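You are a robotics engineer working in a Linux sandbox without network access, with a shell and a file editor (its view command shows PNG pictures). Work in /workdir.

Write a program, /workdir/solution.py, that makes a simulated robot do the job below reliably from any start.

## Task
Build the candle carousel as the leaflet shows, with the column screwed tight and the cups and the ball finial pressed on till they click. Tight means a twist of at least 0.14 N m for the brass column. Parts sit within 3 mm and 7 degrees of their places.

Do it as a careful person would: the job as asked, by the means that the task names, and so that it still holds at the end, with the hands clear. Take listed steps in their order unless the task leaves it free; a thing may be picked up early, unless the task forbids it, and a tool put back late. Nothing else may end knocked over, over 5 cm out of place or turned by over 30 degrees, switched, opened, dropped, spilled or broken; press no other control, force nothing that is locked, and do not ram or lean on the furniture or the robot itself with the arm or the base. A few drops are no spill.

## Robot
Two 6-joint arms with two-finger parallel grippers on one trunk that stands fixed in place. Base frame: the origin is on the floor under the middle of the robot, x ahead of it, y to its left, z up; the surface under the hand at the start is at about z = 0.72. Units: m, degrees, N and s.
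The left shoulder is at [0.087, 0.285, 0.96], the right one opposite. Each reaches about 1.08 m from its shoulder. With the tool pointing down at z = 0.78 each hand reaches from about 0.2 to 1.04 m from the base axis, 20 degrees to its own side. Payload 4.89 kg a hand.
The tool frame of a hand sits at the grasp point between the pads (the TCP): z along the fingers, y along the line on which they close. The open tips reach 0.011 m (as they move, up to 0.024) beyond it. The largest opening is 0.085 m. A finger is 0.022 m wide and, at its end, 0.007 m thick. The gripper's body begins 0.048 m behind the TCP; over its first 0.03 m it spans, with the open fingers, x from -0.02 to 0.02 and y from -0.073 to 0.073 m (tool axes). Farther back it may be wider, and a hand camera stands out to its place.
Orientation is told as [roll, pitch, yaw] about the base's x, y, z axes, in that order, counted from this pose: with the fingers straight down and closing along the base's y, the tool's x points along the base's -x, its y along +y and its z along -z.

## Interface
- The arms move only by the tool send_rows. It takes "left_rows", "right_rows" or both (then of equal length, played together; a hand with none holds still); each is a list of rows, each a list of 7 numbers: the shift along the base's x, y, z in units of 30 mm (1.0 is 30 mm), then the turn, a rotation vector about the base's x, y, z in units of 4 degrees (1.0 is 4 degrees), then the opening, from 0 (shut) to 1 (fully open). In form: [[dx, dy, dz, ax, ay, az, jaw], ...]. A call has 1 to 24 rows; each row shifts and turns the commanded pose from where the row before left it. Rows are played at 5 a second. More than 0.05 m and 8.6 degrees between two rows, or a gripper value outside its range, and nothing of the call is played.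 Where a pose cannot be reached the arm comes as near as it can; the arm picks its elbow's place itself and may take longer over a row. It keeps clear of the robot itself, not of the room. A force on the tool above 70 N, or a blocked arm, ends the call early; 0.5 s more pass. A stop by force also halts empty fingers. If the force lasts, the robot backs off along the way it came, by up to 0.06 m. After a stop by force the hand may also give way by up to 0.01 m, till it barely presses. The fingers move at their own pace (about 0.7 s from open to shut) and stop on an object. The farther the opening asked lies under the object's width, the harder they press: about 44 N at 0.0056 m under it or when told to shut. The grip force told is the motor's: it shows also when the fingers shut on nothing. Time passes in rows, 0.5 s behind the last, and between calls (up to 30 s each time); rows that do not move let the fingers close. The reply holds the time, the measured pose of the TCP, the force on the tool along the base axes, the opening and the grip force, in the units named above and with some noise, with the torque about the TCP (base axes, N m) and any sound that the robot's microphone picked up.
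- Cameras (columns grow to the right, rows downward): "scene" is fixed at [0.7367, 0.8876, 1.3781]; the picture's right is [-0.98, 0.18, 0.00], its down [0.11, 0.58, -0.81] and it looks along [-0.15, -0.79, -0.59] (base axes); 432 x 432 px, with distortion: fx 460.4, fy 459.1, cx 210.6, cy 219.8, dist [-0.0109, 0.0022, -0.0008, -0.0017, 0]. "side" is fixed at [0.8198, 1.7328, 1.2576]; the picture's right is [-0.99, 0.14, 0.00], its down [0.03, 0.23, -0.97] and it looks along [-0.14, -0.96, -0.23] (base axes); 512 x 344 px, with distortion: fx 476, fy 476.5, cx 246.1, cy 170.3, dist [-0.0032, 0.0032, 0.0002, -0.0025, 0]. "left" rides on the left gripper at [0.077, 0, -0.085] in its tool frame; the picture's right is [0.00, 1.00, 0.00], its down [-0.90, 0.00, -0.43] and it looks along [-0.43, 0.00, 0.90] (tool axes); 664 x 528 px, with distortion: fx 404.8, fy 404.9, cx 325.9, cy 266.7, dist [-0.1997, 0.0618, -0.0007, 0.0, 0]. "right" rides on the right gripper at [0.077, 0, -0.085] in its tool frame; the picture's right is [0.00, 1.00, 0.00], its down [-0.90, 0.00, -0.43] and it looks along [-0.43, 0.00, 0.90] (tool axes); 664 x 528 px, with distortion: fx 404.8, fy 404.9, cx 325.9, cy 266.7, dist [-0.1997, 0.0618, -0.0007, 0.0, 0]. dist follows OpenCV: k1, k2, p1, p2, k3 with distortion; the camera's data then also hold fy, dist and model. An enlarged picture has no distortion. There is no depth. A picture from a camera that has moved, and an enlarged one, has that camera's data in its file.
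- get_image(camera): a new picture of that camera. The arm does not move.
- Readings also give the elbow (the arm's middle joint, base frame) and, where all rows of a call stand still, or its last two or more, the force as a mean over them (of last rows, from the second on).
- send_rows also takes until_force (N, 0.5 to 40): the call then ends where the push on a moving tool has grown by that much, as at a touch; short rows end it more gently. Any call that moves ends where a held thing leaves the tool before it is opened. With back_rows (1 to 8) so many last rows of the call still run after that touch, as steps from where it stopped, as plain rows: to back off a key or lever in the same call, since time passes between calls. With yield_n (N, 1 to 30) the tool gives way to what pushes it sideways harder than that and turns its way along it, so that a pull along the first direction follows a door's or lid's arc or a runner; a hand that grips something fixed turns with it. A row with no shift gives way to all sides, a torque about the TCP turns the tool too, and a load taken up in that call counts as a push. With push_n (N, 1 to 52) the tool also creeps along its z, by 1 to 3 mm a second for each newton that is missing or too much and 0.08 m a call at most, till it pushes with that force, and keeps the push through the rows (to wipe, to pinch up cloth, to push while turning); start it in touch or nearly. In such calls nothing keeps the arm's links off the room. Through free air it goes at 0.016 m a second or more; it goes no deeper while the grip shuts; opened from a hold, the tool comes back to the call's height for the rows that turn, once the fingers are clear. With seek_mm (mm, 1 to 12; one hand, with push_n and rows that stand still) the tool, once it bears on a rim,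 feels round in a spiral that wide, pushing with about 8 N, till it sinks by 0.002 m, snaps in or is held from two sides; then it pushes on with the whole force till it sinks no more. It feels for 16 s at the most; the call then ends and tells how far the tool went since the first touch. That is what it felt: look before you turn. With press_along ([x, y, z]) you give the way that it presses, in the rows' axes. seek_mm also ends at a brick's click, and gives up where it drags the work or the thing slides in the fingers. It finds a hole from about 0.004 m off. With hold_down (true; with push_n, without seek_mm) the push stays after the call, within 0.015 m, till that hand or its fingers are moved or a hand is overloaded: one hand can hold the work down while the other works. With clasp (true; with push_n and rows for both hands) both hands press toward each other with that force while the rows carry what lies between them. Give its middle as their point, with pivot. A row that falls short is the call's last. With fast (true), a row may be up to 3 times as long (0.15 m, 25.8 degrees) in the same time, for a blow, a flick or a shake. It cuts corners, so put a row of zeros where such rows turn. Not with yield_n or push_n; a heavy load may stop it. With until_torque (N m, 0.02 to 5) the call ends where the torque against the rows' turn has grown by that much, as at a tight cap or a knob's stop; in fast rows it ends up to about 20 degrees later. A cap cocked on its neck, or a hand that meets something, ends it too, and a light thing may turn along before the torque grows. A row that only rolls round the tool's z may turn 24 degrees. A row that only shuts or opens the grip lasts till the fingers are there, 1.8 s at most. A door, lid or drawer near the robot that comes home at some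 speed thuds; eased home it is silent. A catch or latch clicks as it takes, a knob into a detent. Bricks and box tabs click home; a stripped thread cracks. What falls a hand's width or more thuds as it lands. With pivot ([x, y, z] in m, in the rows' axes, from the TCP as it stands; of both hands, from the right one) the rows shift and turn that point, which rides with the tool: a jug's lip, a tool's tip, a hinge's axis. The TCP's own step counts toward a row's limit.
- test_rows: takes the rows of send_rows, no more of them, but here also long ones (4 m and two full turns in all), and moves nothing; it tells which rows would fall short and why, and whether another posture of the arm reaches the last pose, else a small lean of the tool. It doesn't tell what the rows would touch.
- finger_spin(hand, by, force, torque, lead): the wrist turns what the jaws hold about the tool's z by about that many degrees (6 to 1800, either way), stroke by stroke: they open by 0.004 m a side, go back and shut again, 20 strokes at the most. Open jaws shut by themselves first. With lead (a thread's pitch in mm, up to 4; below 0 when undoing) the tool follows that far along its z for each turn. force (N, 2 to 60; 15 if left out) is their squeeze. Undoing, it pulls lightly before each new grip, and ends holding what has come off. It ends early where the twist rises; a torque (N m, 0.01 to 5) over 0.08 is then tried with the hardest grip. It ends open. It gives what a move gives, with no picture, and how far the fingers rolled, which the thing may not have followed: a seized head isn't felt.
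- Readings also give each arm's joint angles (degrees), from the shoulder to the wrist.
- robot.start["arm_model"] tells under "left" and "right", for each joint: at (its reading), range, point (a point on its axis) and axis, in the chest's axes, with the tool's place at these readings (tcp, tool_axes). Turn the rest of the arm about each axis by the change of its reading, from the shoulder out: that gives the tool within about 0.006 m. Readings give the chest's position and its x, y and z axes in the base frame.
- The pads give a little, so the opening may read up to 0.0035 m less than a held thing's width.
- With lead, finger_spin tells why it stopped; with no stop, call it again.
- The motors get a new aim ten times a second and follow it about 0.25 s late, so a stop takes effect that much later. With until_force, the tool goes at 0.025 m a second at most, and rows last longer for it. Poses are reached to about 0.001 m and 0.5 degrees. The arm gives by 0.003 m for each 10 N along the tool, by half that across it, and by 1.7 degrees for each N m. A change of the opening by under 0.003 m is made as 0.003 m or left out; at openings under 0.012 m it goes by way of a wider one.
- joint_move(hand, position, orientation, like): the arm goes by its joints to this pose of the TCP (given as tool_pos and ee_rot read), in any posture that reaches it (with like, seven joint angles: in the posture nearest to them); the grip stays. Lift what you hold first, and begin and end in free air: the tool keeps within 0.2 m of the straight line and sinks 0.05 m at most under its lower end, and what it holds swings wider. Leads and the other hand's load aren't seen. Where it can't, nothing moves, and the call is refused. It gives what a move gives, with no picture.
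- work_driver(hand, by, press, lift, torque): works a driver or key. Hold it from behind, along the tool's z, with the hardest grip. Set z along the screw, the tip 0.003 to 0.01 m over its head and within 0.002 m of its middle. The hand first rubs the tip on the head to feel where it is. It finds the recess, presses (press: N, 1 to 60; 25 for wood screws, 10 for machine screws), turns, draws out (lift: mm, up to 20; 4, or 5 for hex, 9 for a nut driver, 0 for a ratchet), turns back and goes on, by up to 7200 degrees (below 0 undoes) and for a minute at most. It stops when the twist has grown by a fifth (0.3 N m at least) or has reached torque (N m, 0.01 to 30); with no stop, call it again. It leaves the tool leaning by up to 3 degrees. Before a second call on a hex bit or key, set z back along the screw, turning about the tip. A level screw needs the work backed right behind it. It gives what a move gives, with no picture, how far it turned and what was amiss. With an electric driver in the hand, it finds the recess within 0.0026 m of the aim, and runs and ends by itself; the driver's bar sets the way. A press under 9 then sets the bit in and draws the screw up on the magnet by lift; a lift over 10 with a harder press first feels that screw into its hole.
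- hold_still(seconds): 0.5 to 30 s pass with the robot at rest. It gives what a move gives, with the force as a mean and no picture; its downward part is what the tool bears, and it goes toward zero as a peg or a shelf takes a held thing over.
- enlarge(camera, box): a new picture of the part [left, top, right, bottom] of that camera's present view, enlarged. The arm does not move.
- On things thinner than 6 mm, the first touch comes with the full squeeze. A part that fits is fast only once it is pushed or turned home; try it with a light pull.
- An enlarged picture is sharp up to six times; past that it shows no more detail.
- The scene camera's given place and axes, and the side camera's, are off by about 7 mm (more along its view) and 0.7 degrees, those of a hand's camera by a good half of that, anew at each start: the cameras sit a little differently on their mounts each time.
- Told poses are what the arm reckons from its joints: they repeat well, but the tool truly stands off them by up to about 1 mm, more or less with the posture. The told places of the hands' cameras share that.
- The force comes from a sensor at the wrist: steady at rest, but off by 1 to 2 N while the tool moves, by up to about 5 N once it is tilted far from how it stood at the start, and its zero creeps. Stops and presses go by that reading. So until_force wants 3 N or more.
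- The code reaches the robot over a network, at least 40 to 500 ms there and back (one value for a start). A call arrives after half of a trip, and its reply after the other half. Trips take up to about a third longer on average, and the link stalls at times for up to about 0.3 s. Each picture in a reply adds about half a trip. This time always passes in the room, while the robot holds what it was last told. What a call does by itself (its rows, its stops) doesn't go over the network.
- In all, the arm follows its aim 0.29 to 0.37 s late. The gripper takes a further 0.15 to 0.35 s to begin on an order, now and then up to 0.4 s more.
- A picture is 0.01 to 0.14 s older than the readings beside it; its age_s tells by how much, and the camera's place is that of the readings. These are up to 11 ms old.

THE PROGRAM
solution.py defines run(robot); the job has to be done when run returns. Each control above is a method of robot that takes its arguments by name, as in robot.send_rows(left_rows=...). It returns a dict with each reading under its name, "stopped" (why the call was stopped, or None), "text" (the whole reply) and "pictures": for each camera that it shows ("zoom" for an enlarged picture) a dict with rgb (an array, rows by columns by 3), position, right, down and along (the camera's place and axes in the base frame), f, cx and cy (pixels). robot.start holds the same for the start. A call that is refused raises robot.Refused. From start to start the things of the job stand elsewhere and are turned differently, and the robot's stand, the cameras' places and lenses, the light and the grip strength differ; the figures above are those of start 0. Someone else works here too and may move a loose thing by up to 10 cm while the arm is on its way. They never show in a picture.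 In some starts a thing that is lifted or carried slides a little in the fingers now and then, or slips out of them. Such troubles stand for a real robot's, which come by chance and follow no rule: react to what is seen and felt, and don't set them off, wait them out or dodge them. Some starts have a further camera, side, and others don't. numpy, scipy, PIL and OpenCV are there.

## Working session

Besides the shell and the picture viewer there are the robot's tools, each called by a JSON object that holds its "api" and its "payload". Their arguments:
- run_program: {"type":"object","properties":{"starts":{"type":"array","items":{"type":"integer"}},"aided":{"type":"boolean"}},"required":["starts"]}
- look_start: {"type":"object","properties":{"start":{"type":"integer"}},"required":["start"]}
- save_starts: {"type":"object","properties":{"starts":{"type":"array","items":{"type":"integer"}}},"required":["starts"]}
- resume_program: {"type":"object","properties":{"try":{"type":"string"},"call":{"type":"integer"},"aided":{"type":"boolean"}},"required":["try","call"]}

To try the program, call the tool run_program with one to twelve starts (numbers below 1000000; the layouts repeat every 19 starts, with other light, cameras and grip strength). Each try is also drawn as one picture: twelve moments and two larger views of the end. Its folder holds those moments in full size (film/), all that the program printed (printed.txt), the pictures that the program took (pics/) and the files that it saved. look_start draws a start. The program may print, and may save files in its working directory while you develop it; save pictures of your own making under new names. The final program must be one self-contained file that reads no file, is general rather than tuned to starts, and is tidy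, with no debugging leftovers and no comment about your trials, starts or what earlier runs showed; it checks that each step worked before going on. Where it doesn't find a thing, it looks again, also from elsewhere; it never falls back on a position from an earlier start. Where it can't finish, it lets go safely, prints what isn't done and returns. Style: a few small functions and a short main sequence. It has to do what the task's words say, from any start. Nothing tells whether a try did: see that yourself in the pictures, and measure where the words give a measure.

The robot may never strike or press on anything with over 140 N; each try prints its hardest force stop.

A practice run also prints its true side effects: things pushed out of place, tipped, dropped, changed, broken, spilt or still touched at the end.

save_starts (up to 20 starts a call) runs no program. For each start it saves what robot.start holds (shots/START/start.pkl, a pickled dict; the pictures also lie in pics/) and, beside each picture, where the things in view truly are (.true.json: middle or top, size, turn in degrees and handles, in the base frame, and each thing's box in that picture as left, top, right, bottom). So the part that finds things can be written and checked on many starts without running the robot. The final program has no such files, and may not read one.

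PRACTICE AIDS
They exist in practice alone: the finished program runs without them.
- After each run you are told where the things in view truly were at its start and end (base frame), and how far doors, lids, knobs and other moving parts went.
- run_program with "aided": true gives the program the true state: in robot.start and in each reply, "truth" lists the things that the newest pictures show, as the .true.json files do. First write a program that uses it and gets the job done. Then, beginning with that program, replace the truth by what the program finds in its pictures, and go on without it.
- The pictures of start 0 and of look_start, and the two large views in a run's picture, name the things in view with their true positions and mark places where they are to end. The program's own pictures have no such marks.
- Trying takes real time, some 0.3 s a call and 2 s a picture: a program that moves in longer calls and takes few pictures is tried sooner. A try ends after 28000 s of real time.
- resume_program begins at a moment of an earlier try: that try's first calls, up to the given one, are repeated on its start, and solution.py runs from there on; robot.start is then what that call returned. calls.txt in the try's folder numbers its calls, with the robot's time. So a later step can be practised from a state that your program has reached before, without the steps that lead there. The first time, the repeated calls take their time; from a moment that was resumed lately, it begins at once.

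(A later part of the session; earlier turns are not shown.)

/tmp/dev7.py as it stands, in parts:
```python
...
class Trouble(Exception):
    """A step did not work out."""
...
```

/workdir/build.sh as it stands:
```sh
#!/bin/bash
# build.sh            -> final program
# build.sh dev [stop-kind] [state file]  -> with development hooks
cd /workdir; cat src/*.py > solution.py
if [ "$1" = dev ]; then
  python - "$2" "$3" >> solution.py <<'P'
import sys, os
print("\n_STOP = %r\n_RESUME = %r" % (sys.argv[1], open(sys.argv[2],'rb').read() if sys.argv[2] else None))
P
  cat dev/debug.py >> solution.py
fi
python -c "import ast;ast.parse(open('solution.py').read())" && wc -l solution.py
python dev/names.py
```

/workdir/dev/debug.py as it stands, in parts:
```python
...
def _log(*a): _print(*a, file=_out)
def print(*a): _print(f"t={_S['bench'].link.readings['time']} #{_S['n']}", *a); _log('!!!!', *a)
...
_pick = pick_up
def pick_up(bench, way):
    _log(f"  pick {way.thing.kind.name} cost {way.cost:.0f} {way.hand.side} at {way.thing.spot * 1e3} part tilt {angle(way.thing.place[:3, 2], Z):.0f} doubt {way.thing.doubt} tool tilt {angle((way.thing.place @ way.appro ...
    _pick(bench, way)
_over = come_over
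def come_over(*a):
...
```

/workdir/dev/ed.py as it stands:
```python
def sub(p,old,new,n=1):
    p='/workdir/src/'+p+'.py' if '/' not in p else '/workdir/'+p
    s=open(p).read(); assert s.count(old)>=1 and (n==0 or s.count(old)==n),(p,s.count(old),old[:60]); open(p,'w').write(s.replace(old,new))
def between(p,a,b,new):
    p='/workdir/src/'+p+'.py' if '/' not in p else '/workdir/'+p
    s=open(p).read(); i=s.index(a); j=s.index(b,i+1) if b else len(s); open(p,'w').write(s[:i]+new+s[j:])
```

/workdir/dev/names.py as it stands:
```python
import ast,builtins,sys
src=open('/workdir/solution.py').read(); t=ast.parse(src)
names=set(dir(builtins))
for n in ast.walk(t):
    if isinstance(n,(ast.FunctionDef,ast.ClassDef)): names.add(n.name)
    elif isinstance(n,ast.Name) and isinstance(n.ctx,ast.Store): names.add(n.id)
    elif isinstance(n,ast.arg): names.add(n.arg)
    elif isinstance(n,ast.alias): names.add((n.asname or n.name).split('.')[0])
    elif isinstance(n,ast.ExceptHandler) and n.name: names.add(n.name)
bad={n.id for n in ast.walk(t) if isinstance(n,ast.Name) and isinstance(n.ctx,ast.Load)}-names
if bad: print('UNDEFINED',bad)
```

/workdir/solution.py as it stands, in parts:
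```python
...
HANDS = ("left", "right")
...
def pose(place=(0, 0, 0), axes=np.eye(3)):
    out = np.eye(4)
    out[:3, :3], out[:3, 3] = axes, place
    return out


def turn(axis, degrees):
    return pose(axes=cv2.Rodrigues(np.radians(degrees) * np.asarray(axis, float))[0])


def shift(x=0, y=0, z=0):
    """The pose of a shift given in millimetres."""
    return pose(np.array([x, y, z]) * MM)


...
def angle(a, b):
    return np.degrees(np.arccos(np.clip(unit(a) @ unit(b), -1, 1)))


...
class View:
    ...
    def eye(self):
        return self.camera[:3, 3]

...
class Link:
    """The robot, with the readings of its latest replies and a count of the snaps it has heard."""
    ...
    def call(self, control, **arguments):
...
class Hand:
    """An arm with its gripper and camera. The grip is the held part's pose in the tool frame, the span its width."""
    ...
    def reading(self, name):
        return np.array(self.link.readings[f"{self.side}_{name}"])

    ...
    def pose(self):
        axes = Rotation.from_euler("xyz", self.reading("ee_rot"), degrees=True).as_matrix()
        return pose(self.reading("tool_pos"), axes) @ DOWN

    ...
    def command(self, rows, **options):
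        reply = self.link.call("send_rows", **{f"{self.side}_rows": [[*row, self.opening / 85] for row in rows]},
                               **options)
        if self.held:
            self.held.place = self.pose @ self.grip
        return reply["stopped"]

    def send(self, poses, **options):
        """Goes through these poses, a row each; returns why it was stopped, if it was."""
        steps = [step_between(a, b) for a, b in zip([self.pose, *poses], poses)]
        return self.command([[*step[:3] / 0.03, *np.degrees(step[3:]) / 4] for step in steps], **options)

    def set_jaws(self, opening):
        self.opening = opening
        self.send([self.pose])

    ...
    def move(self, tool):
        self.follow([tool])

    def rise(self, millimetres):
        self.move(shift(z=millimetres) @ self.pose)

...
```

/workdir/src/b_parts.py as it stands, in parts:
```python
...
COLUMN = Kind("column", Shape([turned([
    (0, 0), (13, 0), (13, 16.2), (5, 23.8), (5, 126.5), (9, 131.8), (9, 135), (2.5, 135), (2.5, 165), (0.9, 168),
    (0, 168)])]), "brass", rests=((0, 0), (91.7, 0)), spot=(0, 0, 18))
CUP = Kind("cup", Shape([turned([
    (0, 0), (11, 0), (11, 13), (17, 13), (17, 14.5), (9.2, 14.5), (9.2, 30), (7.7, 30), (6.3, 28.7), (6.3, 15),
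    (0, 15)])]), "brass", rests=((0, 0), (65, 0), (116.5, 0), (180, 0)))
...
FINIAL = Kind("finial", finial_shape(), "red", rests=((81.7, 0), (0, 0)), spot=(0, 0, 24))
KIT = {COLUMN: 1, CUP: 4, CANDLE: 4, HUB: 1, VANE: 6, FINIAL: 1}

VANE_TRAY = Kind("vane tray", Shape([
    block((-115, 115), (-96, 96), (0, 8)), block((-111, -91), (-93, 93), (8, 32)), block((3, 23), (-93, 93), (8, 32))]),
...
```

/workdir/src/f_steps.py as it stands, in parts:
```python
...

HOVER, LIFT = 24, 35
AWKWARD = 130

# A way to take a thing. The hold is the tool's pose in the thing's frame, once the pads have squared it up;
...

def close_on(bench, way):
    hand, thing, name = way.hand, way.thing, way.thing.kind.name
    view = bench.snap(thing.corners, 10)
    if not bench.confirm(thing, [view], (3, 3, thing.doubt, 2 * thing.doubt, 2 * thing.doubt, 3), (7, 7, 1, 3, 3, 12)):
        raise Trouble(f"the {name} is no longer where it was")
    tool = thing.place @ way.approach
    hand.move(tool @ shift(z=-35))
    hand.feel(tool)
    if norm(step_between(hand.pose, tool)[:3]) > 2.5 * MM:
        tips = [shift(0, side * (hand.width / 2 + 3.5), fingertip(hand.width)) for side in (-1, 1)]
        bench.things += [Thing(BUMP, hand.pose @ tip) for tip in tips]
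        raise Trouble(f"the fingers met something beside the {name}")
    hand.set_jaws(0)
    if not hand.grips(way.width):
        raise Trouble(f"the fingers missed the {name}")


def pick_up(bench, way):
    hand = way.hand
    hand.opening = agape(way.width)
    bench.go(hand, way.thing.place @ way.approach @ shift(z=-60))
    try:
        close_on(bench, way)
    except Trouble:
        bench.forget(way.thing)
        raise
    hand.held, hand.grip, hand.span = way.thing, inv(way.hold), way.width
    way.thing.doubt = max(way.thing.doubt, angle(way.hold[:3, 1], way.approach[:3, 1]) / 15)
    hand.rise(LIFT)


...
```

View /workdir/v/a.png

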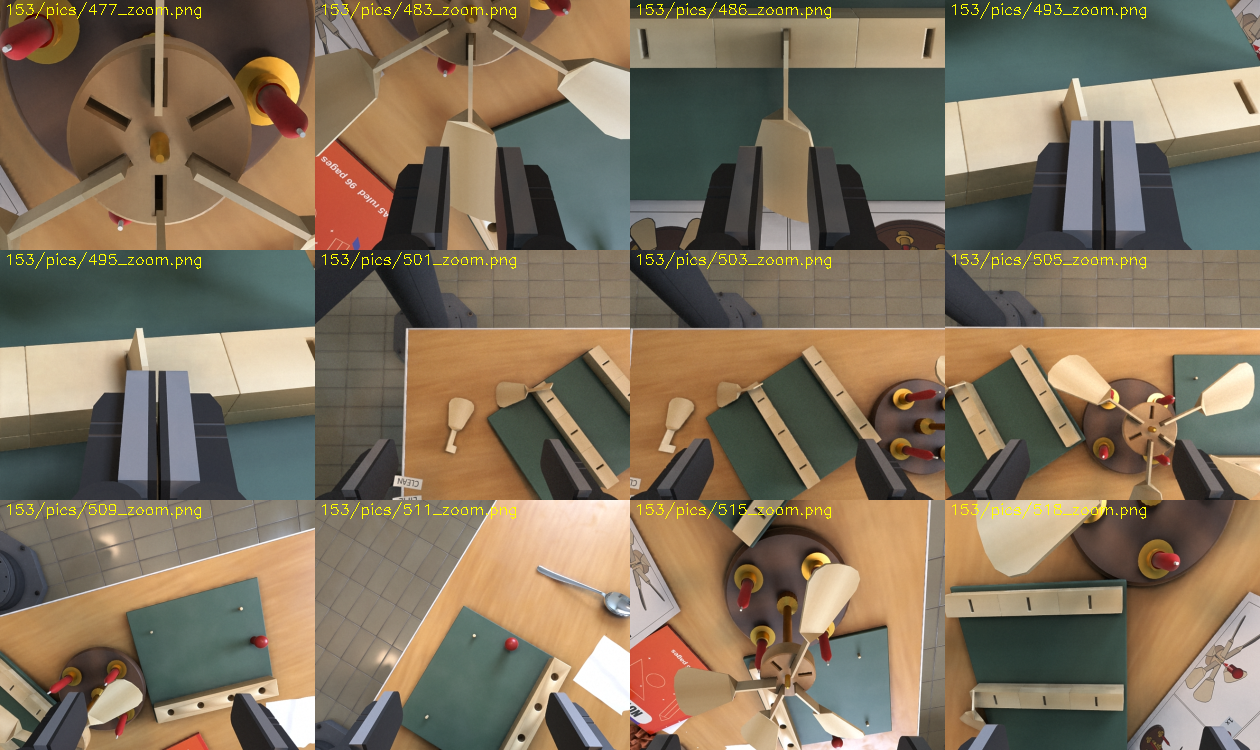

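```bash
cd /workdir && cat > dev/t_jam.py <<'E'


np.set_printoptions(precision=2, suppress=True)
def run(robot):
    pic = dict(rgb=np.zeros((528, 664, 3), 'u1'), f=1., cx=0., cy=0., position=np.zeros(3), right=X, down=Y, along=Z)
    robot.start['pictures'] = {h: pic for h in HANDS}
    link = Link(robot); h = Hand(link, 'left'); h.opening = 0
    def tell(s, shot=False):
        one = h.reading('force')
        link.call('hold_still', seconds=0.5); a = h.reading('force')
        h.command([[0] * 6] * 3); b = h.reading('force')
        print(s, 'z %.1f' % (h.pose[2, 3] * 1e3), 'w', h.width, one, a, b, h.reading('ft_torque'))
        if shot: cv2.imwrite(s + '.png', link.call('get_image', camera='left')['pictures']['left']['rgb'][..., ::-1])
    tell('lifted', True)
    print([l for l in link.readings['text'].split('\n') if 'force' in l])
    cv2.imwrite('scene.png', link.call('enlarge', camera='scene', box=[150, 110, 310, 270])['pictures']['zoom']['rgb'][..., ::-1])
    for k in range(3):
        h.rise(-10); tell('down%d' % k)
    h.rise(-5); tell('bottom', True)
    h.set_jaws(14); tell('open')
    h.set_jaws(0); tell('shut')
    for k in range(3):
        h.rise(6); tell('up%d' % k, k == 2)
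E
cat src/*.py dev/t_jam.py > solution.py
```

```text
(no output)
```

{"api": "resume_program", "payload": {"try": "047_start153", "call": 445}}

```text
start 153: the program ran to its end; ended at 823 s after 33 calls; force stops 0; side effects: spin vane4 is still touched; picture: runs/048_start153/film.png
truly, at the start (base frame, m): carousel base middle [0.71, 0.053, 0.737], turned 139.0 degrees; chime candle middle [1.017, 0.241, 0.771], turned -135.0 degrees; chime candle middle [0.977, 0.201, 0.771], turned -135.0 degrees; chime candle middle [0.938, 0.161, 0.771], turned -135.0 degrees; chime candle middle [0.898, 0.122, 0.771], turned -135.0 degrees; fan hub middle [0.764, 0.226, 0.737], turned 33.0 degrees; fan vane middle [0.552, -0.019, 0.752], turned -45.0 degrees; fan vane middle [0.508, -0.063, 0.752], turned -45.0 degrees; fan vane middle [0.465, -0.107, 0.752], turned -45.0 degrees; fan vane middle [0.631, -0.098, 0.752], turned -45.0 degrees; fan vane middle [0.588, -0.142, 0.752], turned -45.0 degrees; fan vane middle [0.469, -0.21, 0.727], turned 119.0 degrees; brass column middle [0.907, 0.342, 0.812], turned -135.0 degrees; candle cup middle [1.0, 0.296, 0.743], turned -173.0 degrees; candle cup middle [0.928, 0.25, 0.743], turned -135.0 degrees; candle cup middle [0.871, 0.267, 0.743], turned -40.0 degrees
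truly, at the end (base frame, m): carousel base middle [0.71, 0.052, 0.737], turned 139.0 degrees; chime candle middle [0.714, -0.004, 0.794], turned -71.0 degrees; chime candle middle [0.653, 0.048, 0.794], turned -116.0 degrees; chime candle middle [0.706, 0.109, 0.794], turned -176.0 degrees; chime candle middle [0.766, 0.056, 0.794], turned -161.0 degrees; fan hub middle [0.71, 0.052, 0.884], turned 20.0 degrees; fan vane middle [0.72, 0.109, 0.895], turned 80.0 degrees; fan vane middle [0.656, 0.033, 0.895], turned -160.0 degrees; fan vane middle [0.764, 0.072, 0.895], turned 20.0 degrees; fan vane middle [0.754, 0.015, 0.895], turned -40.0 degrees; fan vane middle [0.587, -0.142, 0.771], turned -45.0 degrees; fan vane middle [0.469, -0.21, 0.727], turned 119.0 degrees; brass column middle [0.71, 0.052, 0.824], turned -168.0 degrees; candle cup middle [0.654, 0.048, 0.755], turned 146.0 degrees; candle cup middle [0.766, 0.056, 0.755], turned -175.0 degrees; candle cup middle [0.706, 0.109, 0.755], turned -50.0 degrees
lifted z 815.9 w 1.7 [ 0.1  0.1 -4.6] [-0.2  0.1 -4.4] [ 0.1  0.3 -4.5] [-0.16 -0.09  0.01]
[]
down0 z 806.1 w 1.7 [ 0.1  0.4 -3.7] [ 0.4  0.6 -3.9] [ 0.1  0.3 -4.1] [-0.15 -0.09  0.02]
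down1 z 796.1 w 1.7 [ 0.4  0.4 -3.5] [ 0.1  0.4 -3.7] [ 0.5  0.2 -3.6] [-0.15 -0.04  0.02]
down2 z 785.9 w 1.7 [ 0.3  0.1 -3.7] [ 0.1  0.  -3.3] [-0.2  0.1 -3.6] [-0.12 -0.13  0.02]
bottom z 781.8 w 1.7 [ 0.5  0.1 -0.1] [0.6 0.  0. ] [ 0.6 -0.2 -0.5] [-0.01  0.06  0.02]
open z 780.6 w 13.899999999999999 [-0.2  0.4  0. ] [-0.1  0.  -0.2] [ 0.   0.2 -0.3] [-0.03 -0.01  0.02]
shut z 780.6 w 1.7 [ 0.4  0.2 -0.2] [ 0.5 -0.3 -0.2] [ 0.2  0.  -0.1] [0.   0.03 0.02]
up0 z 786.5 w 1.7 [ 0.7  0.6 -0.9] [ 0.3  0.3 -0.9] [ 0.5  0.4 -0.7] [-0.05  0.07  0.02]
up1 z 792.3 w 1.7 [ 0.4  0.2 -0.6] [ 0.2  0.  -0.7] [ 0.6  0.2 -1.2] [-0.02  0.1   0.01]
up2 z 799.2 w 1.7 [-0.2  0.4 -0.1] [-0.2  0.4 -0.2] [ 0.2  0.  -0.2] [0.01 0.04 0.01]
```

```bash
cd /workdir && cat > dev/t_jam.py <<'E'


np.set_printoptions(precision=1, suppress=True)
def run(robot):
    pic = dict(rgb=np.zeros((528, 664, 3), 'u1'), f=1., cx=0., cy=0., position=np.zeros(3), right=X, down=Y, along=Z)
    robot.start['pictures'] = {h: pic for h in HANDS}
    link = Link(robot); h = Hand(link, 'left'); h.opening = 0
    home = h.pose; R = home[:3, :3]; print('tilt', angle(R[:, 2], -Z))
    F = lambda: h.reading('force') @ R
    def trial(name, rows, **o):
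        start = h.pose; f0 = F()
        h.send([shift(z=11 * (k + 1) / rows) @ start for k in range(rows)], **o); f1 = F()
        h.send([shift(z=11 - 11 * (k + 1) / 4) @ start for k in range(4)])
        h.set_jaws(14)
        print(name, 'rows', rows, o or '', 'shut', f0, 'up', f1, 'JAM' * int(f1[2] > 1.8))
    trial('as it was', 1)
    for rows, o in ((1, {}), (8, {}), (8, dict(yield_n=1))):
        for name, off in (('0', np.eye(4)), ('y+2', shift(y=2)), ('y0', np.eye(4)), ('y-2', shift(y=-2)), ('y0', np.eye(4)), ('yaw3', turn(Z, 3)), ('yaw-3', turn(Z, -3))):
            h.move(home @ off); h.set_jaws(0); trial(name, rows, **o)
    h.rise(40)
E
cat src/*.py dev/t_jam.py > solution.py
```

```text
(no output)
```

{"api": "resume_program", "payload": {"try": "047_start153", "call": 444}}

```text
start 153: the program ran to its end; ended at 951 s after 109 calls; force stops 0; side effects: none; picture: runs/049_start153/film.png
truly, at the start (base frame, m): carousel base middle [0.71, 0.053, 0.737], turned 139.0 degrees; chime candle middle [1.017, 0.241, 0.771], turned -135.0 degrees; chime candle middle [0.977, 0.201, 0.771], turned -135.0 degrees; chime candle middle [0.938, 0.161, 0.771], turned -135.0 degrees; chime candle middle [0.898, 0.122, 0.771], turned -135.0 degrees; fan hub middle [0.764, 0.226, 0.737], turned 33.0 degrees; fan vane middle [0.552, -0.019, 0.752], turned -45.0 degrees; fan vane middle [0.508, -0.063, 0.752], turned -45.0 degrees; fan vane middle [0.465, -0.107, 0.752], turned -45.0 degrees; fan vane middle [0.631, -0.098, 0.752], turned -45.0 degrees; fan vane middle [0.588, -0.142, 0.752], turned -45.0 degrees; fan vane middle [0.469, -0.21, 0.727], turned 119.0 degrees; brass column middle [0.907, 0.342, 0.812], turned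 -135.0 degrees; candle cup middle [1.0, 0.296, 0.743], turned -173.0 degrees; candle cup middle [0.928, 0.25, 0.743], turned -135.0 degrees; candle cup middle [0.871, 0.267, 0.743], turned -40.0 degrees
truly, at the end (base frame, m): carousel base middle [0.71, 0.052, 0.737], turned 139.0 degrees; chime candle middle [0.714, -0.004, 0.794], turned -71.0 degrees; chime candle middle [0.653, 0.048, 0.794], turned -116.0 degrees; chime candle middle [0.706, 0.109, 0.794], turned -176.0 degrees; chime candle middle [0.766, 0.056, 0.794], turned -161.0 degrees; fan hub middle [0.71, 0.052, 0.884], turned 20.0 degrees; fan vane middle [0.72, 0.109, 0.895], turned 80.0 degrees; fan vane middle [0.656, 0.033, 0.895], turned -160.0 degrees; fan vane middle [0.764, 0.072, 0.895], turned 20.0 degrees; fan vane middle [0.754, 0.015, 0.895], turned -40.0 degrees; fan vane middle [0.588, -0.14, 0.753], turned -42.0 degrees; fan vane middle [0.469, -0.21, 0.727], turned 119.0 degrees; brass column middle [0.71, 0.052, 0.824], turned -168.0 degrees; candle cup middle [0.654, 0.048, 0.755], turned 146.0 degrees; candle cup middle [0.766, 0.056, 0.755], turned -175.0 degrees; candle cup middle [0.706, 0.109, 0.755], turned -50.0 degrees
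tilt 3.2140171751083915
as it was rows 1  shut [ 0.8  0.4 -0.3] up [-0.3 -0.1  3.9] JAM
0 rows 1  shut [-0.6  0.  -0. ] up [-0.1  0.2  0.5] 
y+2 rows 1  shut [-0.4  0.   0.1] up [-0.5 -0.   0.7] 
y0 rows 1  shut [-0.5 -0.4  0.1] up [-0.   0.3  0.8] 
y-2 rows 1  shut [0.1 2.  0.1] up [-0.1  0.4  0.5] 
y0 rows 1  shut [-0.2  0.1 -0.4] up [-0.4  0.9  0.6] 
yaw3 rows 1  shut [ 0.2 -0.6  0.2] up [0.  0.2 0.4] 
yaw-3 rows 1  shut [-0.5  1.5 -0. ] up [0.  0.5 0.8] 
0 rows 8  shut [-0.5 -0.8 -0.2] up [0.1 0.4 0.4] 
y+2 rows 8  shut [ 0.  -0.2  0.5] up [0.1 0.4 0.3] 
y0 rows 8  shut [-0.4  0.6  0.2] up [-0.2  0.3  0.5] 
y-2 rows 8  shut [0.4 1.  0.1] up [-0.4  0.6  0.2] 
y0 rows 8  shut [ 0.3 -0.2  0.8] up [0.1 0.6 0.3] 
yaw3 rows 8  shut [-0.2 -0.9  0.6] up [-0.1  0.8  0.5] 
yaw-3 rows 8  shut [-0.1  0.8  0.1] up [0.1 0.3 1.2] 
0 rows 8 {'yield_n': 1} shut [ 0.4 -0.1  0.4] up [-0.3  1.   0.4] 
y+2 rows 8 {'yield_n': 1} shut [-0.   0.3  0.7] up [0.1 0.6 0.9] 
y0 rows 8 {'yield_n': 1} shut [0.1 0.8 0.2] up [-0.2  0.7  0.9] 
y-2 rows 8 {'yield_n': 1} shut [-0.4  1.   0.1] up [-0.2  0.4  0.5] 
y0 rows 8 {'yield_n': 1} shut [-0.1 -1.1  0.2] up [0.3 0.5 0.6] 
yaw3 rows 8 {'yield_n': 1} shut [-0.  -0.3  0.2] up [-0.   0.8  0.3] 
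yaw-3 rows 8 {'yield_n': 1} shut [-0.4  2.3  0.3] up [-0.  -0.   0.6]
```

```bash
cd /workdir && PYTHONPATH=dev python - <<'E'
from ed import *
sub('f_steps','''def pick_up(bench, way):''','''def draw_out(hand, kind):
    """Draws the gripped part out of its tray and weighs it. If the tray hangs on, both are set down again."""
    start = hand.pose
    hand.rise(DRAW)
    if hand.tare[2] - hand.reading("force")[2] > WEIGHTS.get(kind, 0) + 1.5:
        hand.move(start)
        raise Trouble(f"the {kind.name} sticks in its tray")


def pick_up(bench, way):''')
sub('f_steps','''        close_on(bench, way)
''','''        close_on(bench, way)
        draw_out(hand, way.thing.kind)
''')
sub('f_steps','''way.approach[:3, 1]) / 15)
    hand.rise(LIFT)''','''way.approach[:3, 1]) / 15)
    hand.rise(LIFT - DRAW)''')
sub('f_steps','HOVER, LIFT = 24, 35\nAWKWARD = 130\n','DRAW, HOVER, LIFT = 20, 24, 35  # mm\nAWKWARD = 130\n')
sub('b_parts','VANE: 6, FINIAL: 1}\n','VANE: 6, FINIAL: 1}\nWEIGHTS = {COLUMN: 1.7, CUP: 0.8}  # N; the other parts weigh next to nothing\n')
sub('dev/debug.py','_over = come_over','''_draw = draw_out
def draw_out(hand, kind):
    try: _draw(hand, kind)
    finally: _log('  load', kind.name, '%.1f' % (hand.tare[2] - hand.reading('force')[2]))
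_over = come_over''')
E
./build.sh dev none
```

```text
1922 solution.py
```

{"api": "run_program", "payload": {"starts": [153,160,161,167]}}

```text
start 153: the program ran to its end; ended at 940 s after 535 calls; force stops 0; side effects: none; picture: runs/050_start153/film.png
truly, at the start (base frame, m): carousel base middle [0.71, 0.053, 0.737], turned 139.0 degrees; chime candle middle [1.017, 0.241, 0.771], turned -135.0 degrees; chime candle middle [0.977, 0.201, 0.771], turned -135.0 degrees; chime candle middle [0.938, 0.161, 0.771], turned -135.0 degrees; chime candle middle [0.898, 0.122, 0.771], turned -135.0 degrees; fan hub middle [0.764, 0.226, 0.737], turned 33.0 degrees; fan vane middle [0.552, -0.019, 0.752], turned -45.0 degrees; fan vane middle [0.508, -0.063, 0.752], turned -45.0 degrees; fan vane middle [0.465, -0.107, 0.752], turned -45.0 degrees; fan vane middle [0.631, -0.098, 0.752], turned -45.0 degrees; fan vane middle [0.588, -0.142, 0.752], turned -45.0 degrees; fan vane middle [0.469, -0.21, 0.727], turned 119.0 degrees; brass column middle [0.907, 0.342, 0.812], turned -135.0 degrees; candle cup middle [1.0, 0.296, 0.743], turned -173.0 degrees; candle cup middle [0.928, 0.25, 0.743], turned -135.0 degrees; candle cup middle [0.871, 0.267, 0.743], turned -40.0 degrees
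truly, at the end (base frame, m): carousel base middle [0.71, 0.052, 0.737], turned 139.0 degrees; chime candle middle [0.766, 0.057, 0.794], turned 110.0 degrees; chime candle middle [0.714, -0.004, 0.794], turned -71.0 degrees; chime candle middle [0.653, 0.048, 0.794], turned -176.0 degrees; chime candle middle [0.705, 0.109, 0.794], turned -175.0 degrees; fan hub middle [0.71, 0.052, 0.884], turned 5.0 degrees; fan vane middle [0.734, 0.104, 0.895], turned 65.0 degrees; fan vane middle [0.653, 0.047, 0.895], turned -175.0 degrees; fan vane middle [0.767, 0.057, 0.895], turned 5.0 degrees; fan vane middle [0.742, 0.005, 0.895], turned -55.0 degrees; fan vane middle [0.685, 0.0, 0.895], turned -115.0 degrees; fan vane middle [0.677, 0.099, 0.895], turned 125.0 degrees; brass column middle [0.71, 0.052, 0.824], turned -166.0 degrees; candle cup middle [0.653, 0.048, 0.755], turned 147.0 degrees; candle cup middle [0.766, 0.057, 0.755], turned -176.0 degrees; candle cup middle [0.705, 0.109, 0.755], turned -64.0 degrees
t=939.7 #535 The carousel is built.

start 160: the program ran to its end; ended at 932 s after 537 calls; force stops 0; side effects: none; picture: runs/050_start160/film.png
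truly, at the start (base frame, m): carousel base middle [0.669, -0.101, 0.737], turned -136.0 degrees; chime candle middle [0.975, 0.056, 0.771], turned -133.0 degrees; chime candle middle [0.937, 0.014, 0.771], turned -133.0 degrees; chime candle middle [0.899, -0.027, 0.771], turned -133.0 degrees; chime candle middle [0.861, -0.068, 0.771], turned -133.0 degrees; fan hub middle [0.912, 0.231, 0.729], turned 80.0 degrees; fan vane middle [0.517, -0.196, 0.752], turned -45.0 degrees; fan vane middle [0.473, -0.24, 0.752], turned -45.0 degrees; fan vane middle [0.429, -0.284, 0.752], turned -45.0 degrees; fan vane middle [0.596, -0.275, 0.752], turned -45.0 degrees; fan vane middle [0.371, -0.379, 0.727], turned -19.0 degrees; fan vane middle [0.55, -0.34, 0.735], turned -130.0 degrees; brass column middle [0.862, 0.152, 0.812], turned -133.0 degrees; candle cup middle [0.993, 0.124, 0.735], turned 113.0 degrees; candle cup middle [0.886, 0.061, 0.743], turned -133.0 degrees; candle cup middle [0.848, 0.02, 0.743], turned -133.0 degrees
truly, at the end (base frame, m): carousel base middle [0.668, -0.101, 0.737], turned -136.0 degrees; chime candle middle [0.725, -0.101, 0.794], turned 104.0 degrees; chime candle middle [0.667, -0.157, 0.794], turned -76.0 degrees; chime candle middle [0.669, -0.044, 0.794], turned 179.0 degrees; chime candle middle [0.611, -0.1, 0.794], turned -121.0 degrees; fan hub middle [0.668, -0.101, 0.884], turned 47.0 degrees; fan vane middle [0.629, -0.142, 0.895], turned -133.0 degrees; fan vane middle [0.652, -0.046, 0.895], turned 107.0 degrees; fan vane middle [0.685, -0.156, 0.895], turned -73.0 degrees; fan vane middle [0.724, -0.114, 0.895], turned -13.0 degrees; fan vane middle [0.708, -0.06, 0.895], turned 47.0 degrees; fan vane middle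 [0.613, -0.086, 0.895], turned 165.0 degrees; brass column middle [0.668, -0.101, 0.824], turned -139.0 degrees; candle cup middle [0.612, -0.1, 0.755], turned 140.0 degrees; candle cup middle [0.725, -0.101, 0.755], turned -179.0 degrees; candle cup middle [0.668, -0.157, 0.755], turned -179.0 degrees
t=931.5 #537 The carousel is built.

start 161: the program ran to its end; ended at 1944 s after 707 calls; force stops 0; side effects: none; picture: runs/050_start161/film.png
truly, at the start (base frame, m): carousel base middle [0.593, 0.018, 0.737], turned 32.0 degrees; chime candle middle [0.911, 0.205, 0.771], turned -135.0 degrees; chime candle middle [0.871, 0.166, 0.771], turned -135.0 degrees; chime candle middle [0.832, 0.126, 0.771], turned -135.0 degrees; chime candle middle [0.792, 0.086, 0.771], turned -135.0 degrees; fan hub middle [0.712, 0.12, 0.737], turned 56.0 degrees; fan vane middle [0.352, -0.262, 0.727], turned -75.0 degrees; fan vane middle [0.402, -0.097, 0.752], turned -45.0 degrees; fan vane middle [0.358, -0.141, 0.752], turned -45.0 degrees; fan vane middle [0.296, -0.151, 0.727], turned 125.0 degrees; fan vane middle [0.481, -0.176, 0.752], turned -45.0 degrees; fan vane middle [0.438, -0.22, 0.752], turned -45.0 degrees; brass column middle [0.801, 0.306, 0.812], turned -135.0 degrees; candle cup middle [0.858, 0.289, 0.743], turned 59.0 degrees; candle cup middle [0.771, 0.254, 0.743], turned -165.0 degrees; candle cup middle [0.783, 0.175, 0.743], turned -135.0 degrees
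truly, at the end (base frame, m): carousel base middle [0.593, 0.019, 0.737], turned 34.0 degrees; chime candle middle [0.538, 0.031, 0.794], turned 154.0 degrees; chime candle middle [0.582, -0.036, 0.794], turned 139.0 degrees; chime candle middle [0.648, 0.008, 0.794], turned 134.0 degrees; chime candle middle [0.605, 0.075, 0.794], turned -117.0 degrees; fan hub middle [0.593, 0.019, 0.884], turned 32.0 degrees; fan vane middle [0.595, -0.038, 0.895], turned -88.0 degrees; fan vane middle [0.427, -0.067, 0.736], turned 19.0 degrees; fan vane middle [0.644, -0.008, 0.895], turned -28.0 degrees; fan vane middle [0.545, -0.011, 0.895], turned -148.0 degrees; fan vane middle [0.592, 0.077, 0.895], turned 92.0 degrees; fan vane middle [0.508, -0.219, 0.736], turned -155.0 degrees; brass column middle [0.593, 0.019, 0.824], turned -153.0 degrees; candle cup middle [0.582, -0.036, 0.755], turned 46.0 degrees; candle cup middle [0.604, 0.075, 0.755], turned 167.0 degrees; candle cup middle [0.649, 0.008, 0.755], turned -147.0 degrees
t=668.6 #361 Trouble: the left arm was stopped on its way: stopped in row 5 (left hand): the held thing left the tool; the commanded pose is now the measured one.
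t=815.4 #412 heard {'heard': 'thud'}
t=815.4 #412 Trouble: the left arm was stopped on its way: stopped in row 8 (left hand): the held thing left the tool; the commanded pose is now the measured one.
t=975.7 #464 Trouble: the vane sticks in its tray.
t=1157.1 #535 Trouble: there is no way to grip the vane.
t=1276.8 #563 Trouble: there is no way to grip the vane.
t=1399.1 #589 Trouble: there is no way to grip the vane.
t=1516.9 #617 Trouble: there is no way to grip the vane.
t=1648.6 #646 Trouble: there is no way to grip the vane.
t=1774.4 #674 Trouble: there is no way to grip the vane.
t=1905.9 #704 Trouble: there is no way to grip the vane.
t=1943.9 #707 Not done: 2 x vane, 1 x finial.

start 167: the program ran to its end; ended at 1025 s after 559 calls; force stops 0; side effects: none; picture: runs/050_start167/film.png
truly, at the start (base frame, m): carousel base middle [0.573, -0.078, 0.737], turned -135.0 degrees; chime candle middle [0.875, 0.099, 0.771], turned -135.0 degrees; chime candle middle [0.836, 0.06, 0.771], turned -135.0 degrees; chime candle middle [0.796, 0.02, 0.771], turned -135.0 degrees; chime candle middle [0.757, -0.02, 0.771], turned -135.0 degrees; fan hub middle [0.694, 0.164, 0.737], turned -136.0 degrees; fan vane middle [0.411, -0.16, 0.752], turned -45.0 degrees; fan vane middle [0.367, -0.204, 0.752], turned -45.0 degrees; fan vane middle [0.323, -0.248, 0.752], turned -45.0 degrees; fan vane middle [0.509, -0.22, 0.731], turned 15.0 degrees; fan vane middle [0.394, -0.34, 0.731], turned -142.0 degrees; fan vane middle [0.277, -0.348, 0.727], turned 41.0 degrees; brass column middle [0.766, 0.2, 0.812], turned -135.0 degrees; candle cup middle [0.824, 0.186, 0.743], turned -155.0 degrees; candle cup middle [0.787, 0.108, 0.743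], turned -135.0 degrees; candle cup middle [0.747, 0.069, 0.743], turned -135.0 degrees
truly, at the end (base frame, m): carousel base middle [0.573, -0.076, 0.737], turned -134.0 degrees; chime candle middle [0.516, -0.077, 0.794], turned -180.0 degrees; chime candle middle [0.573, -0.133, 0.794], turned -134.0 degrees; chime candle middle [0.571, -0.02, 0.794], turned -119.0 degrees; chime candle middle [0.629, -0.076, 0.794], turned -149.0 degrees; fan hub middle [0.573, -0.076, 0.884], turned -148.0 degrees; fan vane middle [0.624, -0.103, 0.895], turned -28.0 degrees; fan vane middle [0.524, -0.107, 0.895], turned -148.0 degrees; fan vane middle [0.571, -0.019, 0.895], turned 92.0 degrees; fan vane middle [0.575, -0.134, 0.895], turned -88.0 degrees; fan vane middle [0.522, -0.05, 0.895], turned 152.0 degrees; fan vane middle [0.621, -0.046, 0.895], turned 32.0 degrees; brass column middle [0.573, -0.076, 0.824], turned -170.0 degrees; candle cup middle [0.574, -0.133, 0.755], turned 130.0 degrees; candle cup middle [0.629, -0.075, 0.755], turned -179.0 degrees; candle cup middle [0.572, -0.02, 0.755], turned -148.0 degrees
t=741.7 #405 rim vane -0.5
t=924.0 #511 rim vane -1.6
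t=1025.1 #559 The carousel is built.
```

```bash
cd /workdir; grep -h "  load" runs/050_*/log.txt | awk '{a[$2]=a[$2]" "$3} END{for(k in a) print k":"a[k]}'; awk '/== vane/{f=1} f' runs/050_start161/log.txt | grep -v "^    #\|cup a=\|candle a=\|base a=\|hub a=\|follow" | cut -c1-200 | head -75
```

```text
column: 2.6 2.5 1.8 2.3
finial: 0.4 0.9 1.1 0.4 0.6
vane: 0.8 0.8 -0.1 1.0 0.2 0.9 0.6 1.0 0.1 0.7 -0.2 0.9 0.9 0.3 1.1 1.4 0.3 0.2 -0.1 0.8 0.7 1.2 0.6 0.2 1.0 1.4
hub: 0.6 0.6 0.8 0.7
candle: -0.2 0.9 0.7 -0.1 0.5 0.4 0.0 0.3 0.1 0.3 0.3 1.0 0.4 0.8 1.3 0.8
cup: 0.6 1.1 0.3 0.6 1.0 0.6 1.0 0.4 0.0 0.5 1.0 0.4 0.3 0.4 1.4 0.7
== vane call 353 t=651.1 cpu=65
  pick vane cost 40 left at [ 416.46 -111.48  755.38] part tilt 3 doubt 0.3 tool tilt 3 hold tilt 0 lean 0 cpu=67
   v85 vane a=0.60 d=[ 0.91  0.   -0.02] r=[ 0.22 -0.01  0.02] at=[368.79 -63.53 752.1 ] 0.0s
  load vane 0.9
!!!! Trouble: the left arm was stopped on its way: stopped in row 5 (left hand): the held thing left the tool; the commanded pose is now the measured one.
   v91 vane a=0.11 d=[-0.78  0.73 -1.55] r=[-1.8  -3.64 -0.88] at=[601.09  25.56 889.75] 0.9s
   v92 vane a=0.14 d=[0.27 0.19 0.04] r=[-0.02 -0.07 -0.66] at=[601.99  25.01 893.  ] 0.6s
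   v91 vane a=0.08 d=[-0.98  0.12  0.03] r=[-0.51  0.01 -1.07] at=[591.68  28.6  893.45] 0.9s
   v92 vane a=0.08 d=[ 0.66 -0.21  0.03] r=[-0.3  -0.16  0.53] at=[594.66  28.37 893.29] 0.7s
   v91 vane a=0.15 d=[-0.64 -0.89  0.08] r=[-0.05 -0.19 -0.1 ] at=[585.02  22.37 893.24] 0.8s
   v92 vane a=0.12 d=[0.26 0.41 0.01] r=[-0.3  -0.49  0.79] at=[586.26  24.32 893.49] 0.7s
   v91 vane a=0.12 d=[ 0.29 -0.78  3.61] r=[0.23 0.54 0.58] at=[586.26  13.53 896.35] 0.8s
   v92 vane a=0.13 d=[-0.45  1.34  1.87] r=[ 0.75 -2.22 -1.2 ] at=[586.45  14.43 896.76] 1.0s
   v91 vane a=0.09 d=[ 1.37 -0.67  0.47] r=[ 3.02  0.04 -0.7 ] at=[596.68   9.16 895.97] 0.7s
   v92 vane a=0.14 d=[0.94 0.69 0.08] r=[ 0.23  0.08 -0.25] at=[595.88  10.41 893.28] 0.8s
   v91 vane a=0.15 d=[-0.51 -0.5   0.06] r=[0.03 0.22 0.56] at=[601.89  14.01 893.24] 0.7s
   v92 vane a=0.12 d=[0.16 0.64 0.05] r=[ 0.14  0.22 -0.74] at=[603.04  16.12 893.27] 0.8s
   v86 vane a=0.60 d=[ 0.36 -0.12  0.01] r=[-0.04  0.04  0.07] at=[ 324.46 -107.64  752.02] 0.0s
   v86 vane a=0.58 d=[0.   0.47 0.  ] r=[-0.07 -0.    0.21] at=[ 404.17 -186.57  751.98] 0.0s
   v86 vane a=0.59 d=[-0.15  0.09  0.  ] r=[-0.01 -0.02 -0.02] at=[ 447.8  -142.56  752.01] 0.0s
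   v86 vane a=0.62 d=[0.22 0.15 0.  ] r=[-0.04 -0.    0.17] at=[ 338.46 -217.01  733.59] 0.0s
   v86 vane a=0.56 d=[ 0.09  0.27 -0.  ] r=[0.01 0.   0.1 ] at=[ 324.9  -188.73  732.25] 0.0s
   v89 finial a=0.61 d=[ 0.12 -0.04 -0.  ] r=[ 0.01  0.01 -0.32] at=[920.3  335.22 727.51] 0.0s
   v86 vane a=0.61 d=[ 0.83 -0.23  0.01] r=[-0.01  0.01  0.58] at=[ 324.49 -107.76  752.01] 0.0s
   v87 vane a=0.51 d=[ 0.72 -0.66  0.  ] r=[-0.    0.04  0.05] at=[ 324.69 -107.87  752.02] 0.2s
   v86 vane a=0.11 d=[-0.93 -0.36 -0.  ] r=[ 0.   -0.01  0.25] at=[366.64 -63.74 751.99] 0.2s
   v87 vane a=0.15 d=[ 0.44  0.32 -0.  ] r=[-0.    0.   -0.15] at=[368.24 -62.81 752.  ] 0.2s
   v88 vane a=0.05 d=[ 0.05 -0.43  0.  ] r=[0.   0.   0.07] at=[367.73 -63.7  752.  ] 0.2s
   v86 vane a=0.11 d=[-2.63 -1.89 -0.  ] r=[ 0.   -0.01  0.15] at=[408.72 -21.25 751.99] 0.2s
   v87 vane a=0.12 d=[0.26 0.38 0.  ] r=[ 0.    0.   -0.12] at=[411.76 -18.81 752.  ] 0.2s
   v88 vane a=0.07 d=[-0.13 -0.52  0.  ] r=[ 0.   0.  -0.1] at=[411.37 -19.73 752.  ] 0.1s
   v86 vane a=0.56 d=[-0.39  1.41 -0.  ] r=[-0.02 -0.    0.42] at=[ 404.19 -186.41  751.99] 0.0s
   v87 vane a=0.29 d=[-0.5   0.65 -0.  ] r=[-0.01 -0.   -0.12] at=[ 404.4  -186.85  751.99] 0.1s
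   v86 vane a=0.60 d=[-0.68  1.01  0.  ] r=[ 0.   -0.02  0.1 ] at=[ 447.81 -142.67  751.99] 0.0s
   v87 vane a=0.52 d=[-0.61  0.65  0.  ] r=[ 0.01 -0.    0.04] at=[ 447.91 -142.99  752.01] 0.2s
   v88 vane a=0.66 d=[-0.11  0.84 -0.  ] r=[0.   0.01 0.08] at=[ 448.38 -142.82  752.  ] 0.0s
   v86 vane a=0.06 d=[-0.95  1.6   0.  ] r=[-0.   -0.    0.09] at=[491.26 -98.1  752.  ] 0.2s
   v87 vane a=0.09 d=[-1.02  1.78  0.  ] r=[-0.01 -0.01 -0.09] at=[491.3  -97.82 751.99] 0.2s
   v88 vane a=0.02 d=[-0.8   0.82  0.  ] r=[0.   0.   0.01] at=[491.46 -98.84 752.  ] 0.2s
   search vane x1 v86+5: 0.60[447 -62 732  31   2] 0.27[ 383 -389  726   34    0] 0.20[ 570 -102  726   34    0] 0.19[351 -81 734  34   0] 14s
  examine vane [447. -62. 732.] 0.025
   search vane x2 v93+2: 0.63[447 -62 731 149   2] 1s
stock: missing {} base [594.14  19.11 720.  ] fitted 10 cpu 108
       vane [ 372.81 -155.32  755.38] tilt 3 0.3
       vane [ 452.75 -234.98  755.36] tilt 3 0.3
       vane [ 496.39 -190.72  755.36] tilt 3 0.3
       vane [ 359.44 -281.71  726.33] tilt 34 0.3
       vane [ 282.18 -135.82  727.39] tilt 40 2
       finial [904.55 353.16 730.98] tilt 82 0.3
       vane [447.3  -61.9  730.51] tilt 149 2
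== vane call 383 t=752.8 cpu=108
  pick vane cost 37 left at [ 372.81 -155.32  755.38] part tilt 3 doubt 0.3 tool tilt 3 hold tilt 0 lean 0 cpu=115
   v95 vane a=0.63 d=[ 0.59 -0.18 -0.03] r=[0.13 0.06 0.01] at=[ 324.73 -107.66  752.09] 0.0s
  load vane 0.3
   v98 vane a=0.44 d=[-0.32  0.35  0.9 ] r=[-0.09 -0.75 -1.25] at=[603.67  13.69 928.28] 0.3s
  inserted, left [ 0.1  -0.58 -0.49] calls 3
   v100 vane a=0.59 d=[-0.13 -0.76 -2.59] r=[ 2.23  3.91 -0.73] at=[602.23  14.47 894.17] 0.2s
== vane call 404 t=794.2 cpu=116
  pick vane cost 39 left at [ 452.75 -234.98  755.36] part tilt 3 doubt 0.3 tool tilt 3 hold tilt 0 lean 0 cpu=123
   v101 vane a=0.62 d=[ 0.08  0.28 -0.04] r=[ 0.25 -0.    0.27] at=[ 404.21 -186.8   752.11] 0.0s
  load vane 1.1
!!!! heard {'heard': 'thud'}
!!!! Trouble: the left arm was stopped on its way: stopped in row 8 (left hand): the held thing left the tool; the commanded pose is now the measured one.
   v107 vane a=0.66 d=[ 0.06  0.19 -3.08] r=[2.25 3.57 1.15] at=[602.09  14.31 893.42] 0.2s
   v108 vane a=0.50 d=[ 0.37  0.36 -2.69] r=[2.48 3.81 0.94] at=[602.48  14.63 894.08] 0.7s
   v107 vane a=0.13 d=[ 0.09 -0.69  0.03] r=[0.01 0.16 0.57] at=[602.6   23.26 893.13] 0.9s
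   v108 vane a=0.12 d=[-0.26  0.41 -0.  ] r=[ 0.04  0.01 -0.42] at=[601.82  25.05 892.99] 0.6s
   v107 vane a=0.07 d=[-0.3   0.15  4.62] r=[-3.78 -2.87  0.26] at=[593.94  28.87 900.84] 0.9s
   v108 vane a=0.08 d=[ 0.55 -0.25  0.02] r=[-0.34 -0.12  0.53] at=[594.93  28.57 893.3 ] 0.7s
   v107 vane a=0.13 d=[-0.45 -1.01  3.99] r=[1.5  1.82 0.05] at=[585.34  22.96 895.07] 0.8s
   v108 vane a=0.12 d=[0.15 0.68 0.08] r=[ 0.04 -0.45  0.46] at=[586.26  24.85 893.4 ] 0.7s
   v107 vane a=0.15 d=[-2.35  1.4  -0.43] r=[ 1.94 -3.87 -1.35] at=[584.53  14.87 896.16] 0.8s
   v108 vane a=0.15 d=[0.72 0.3  0.03] r=[-0.18 -0.12  0.01] at=[586.92  14.68 893.04] 1.0s
   v107 vane a=0.11 d=[-1.27 -0.17  0.06] r=[ 0.38 -0.06  0.77] at=[592.63   9.75 893.37] 0.7s
   v108 vane a=0.12 d=[1.09 0.13 6.83] r=[-6.3   0.94  1.57] at=[594.24   9.36 894.67] 0.8s
```

View /workdir/runs/050_start161/film.png

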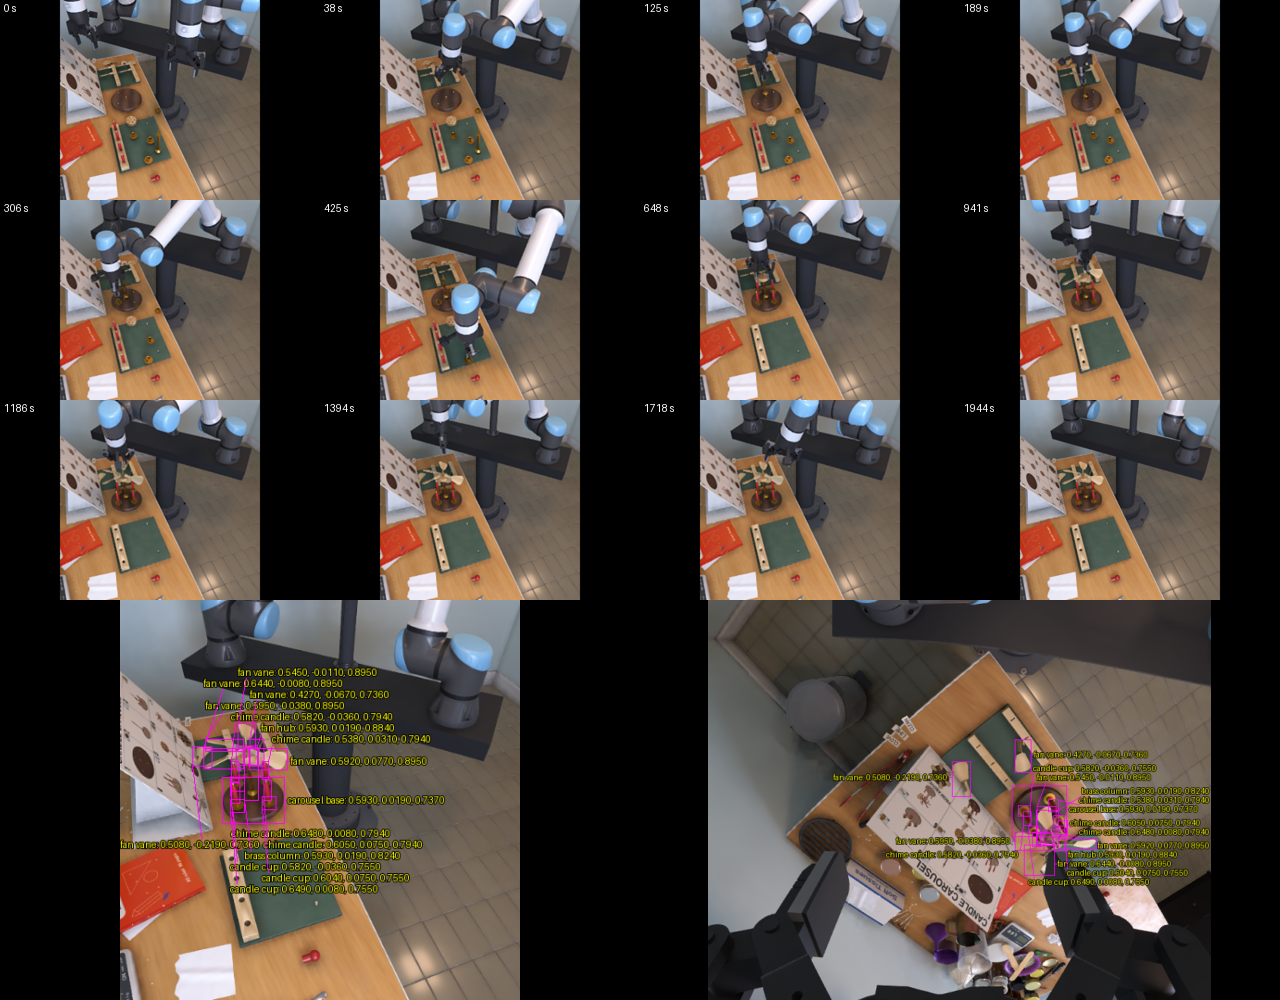

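```bash
cd /workdir && awk '/== vane call 404/{f=1} f' runs/050_start161/log.txt | grep  "^==\|pick\|load\|!!!!\|search\|examine\|       vane" | cut -c1-150 | head -46; ls runs/050_start161/state* | tail -12 | xargs -n1 basename | tr '\n' ' '
```

```text
== vane call 404 t=794.2 cpu=116
  pick vane cost 39 left at [ 452.75 -234.98  755.36] part tilt 3 doubt 0.3 tool tilt 3 hold tilt 0 lean 0 cpu=123
  load vane 1.1
!!!! heard {'heard': 'thud'}
!!!! Trouble: the left arm was stopped on its way: stopped in row 8 (left hand): the held thing left the tool; the commanded pose is now the measured 
   search vane x1 v102+5: 0.43[ 494 -224  740   48    2] 0.33[ 420 -414  726   34    0] 0.31[ 420 -459  726   34    0] 0.29[1062  368  726   34    0] 
   search vane x1 v102+5: 0.36[ 495 -224  738  135    2] 0.27[ 383 -387  729  150    0] 0.19[788  81 737 150   0] 0.07[ 806 -101  729  150    0] 13s
  examine vane [ 494. -224.  740.] 0.025
   search vane x2 v109+2: 0.34[ 494 -223  737  144    2] 0.08[ 517 -233  726   34    0] 1s
   search vane x12 v109+2: 0.59[ 494 -224  742  129    2] 0.16[ 497 -228  760  143    0] 3s
       vane [ 496.39 -190.72  755.36] tilt 3 0.3
       vane [ 359.44 -281.71  726.33] tilt 34 0.3
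       vane [ 282.18 -135.82  727.39] tilt 40 2
       vane [447.3  -61.9  730.51] tilt 149 2
       vane [ 493.63 -223.89  742.2 ] tilt 129 2
== vane call 435 t=901.9 cpu=178
  pick vane cost 44 right at [ 496.39 -190.72  755.36] part tilt 3 doubt 0.3 tool tilt 3 hold tilt 0 lean 0 cpu=185
  load vane 1.4
== vane call 457 t=952.8 cpu=187
  pick vane cost 63 right at [ 359.44 -281.71  726.33] part tilt 34 doubt 0.3 tool tilt 25 hold tilt 0 lean 10 cpu=195
  load vane 0.3
!!!! Trouble: the vane sticks in its tray.
   search vane x1 v118+5: 0.56[ 360 -281  726   34    0] 0.54[ 488 -226  732   32    2] 0.34[ 404 -404  726   34    0] 0.31[ 384 -382  726   34    0] 
  examine vane [ 360. -281.  726.] 0.025
   search vane x2 v125+2: 0.64[ 360 -281  726   34    0] 1s
  examine vane [ 488. -226.  732.] 0.025
   search vane x2 v127+2: 0.64[ 488 -226  731  148    2] 1s
       vane [ 282.18 -135.82  727.39] tilt 40 2
       vane [447.3  -61.9  730.51] tilt 149 2
       vane [ 360.07 -281.43  726.41] tilt 34 0.3
       vane [ 488.23 -226.01  731.32] tilt 148 2
== vane call 490 t=1063.9 cpu=239
  pick vane cost 61 right at [ 360.07 -281.43  726.41] part tilt 34 doubt 0.3 tool tilt 25 hold tilt 0 lean 10 cpu=247
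  load vane 0.2
== vane call 512 t=1108.6 cpu=247
  pick vane cost 93 left at [ 282.18 -135.82  727.39] part tilt 40 doubt 2 tool tilt 31 hold tilt 20 lean 10 cpu=254
  load vane -0.1
== vane call 535 t=1157.1 cpu=255
!!!! Trouble: there is no way to grip the vane.
   search vane x1 v141+5: 0.60[ 489 -226  731   30    2] 0.59[447 -63 732  31   2] 0.36[ 418 -420  726   34    0] 0.36[ 448 -432  726   34    0] 12s
  examine vane [ 489. -226.  731.] 0.025
   search vane x2 v148+2: 0.63[ 489 -226  731  149    2] 1s
  examine vane [447. -63. 732.] 0.025
   search vane x2 v150+2: 0.62[447 -62 732 149   2] 0.14[440 -46 734  34   0] 1s
       vane [ 488.52 -226.05  731.05] tilt 149 2
       vane [447.2  -62.32 731.72] tilt 149 2
state0404.pkl state0435.pkl state0457.pkl state0490.pkl state0512.pkl state0535.pkl state0563.pkl state0589.pkl state0617.pkl state0646.pkl state0674.pkl state0704.pkl 
```

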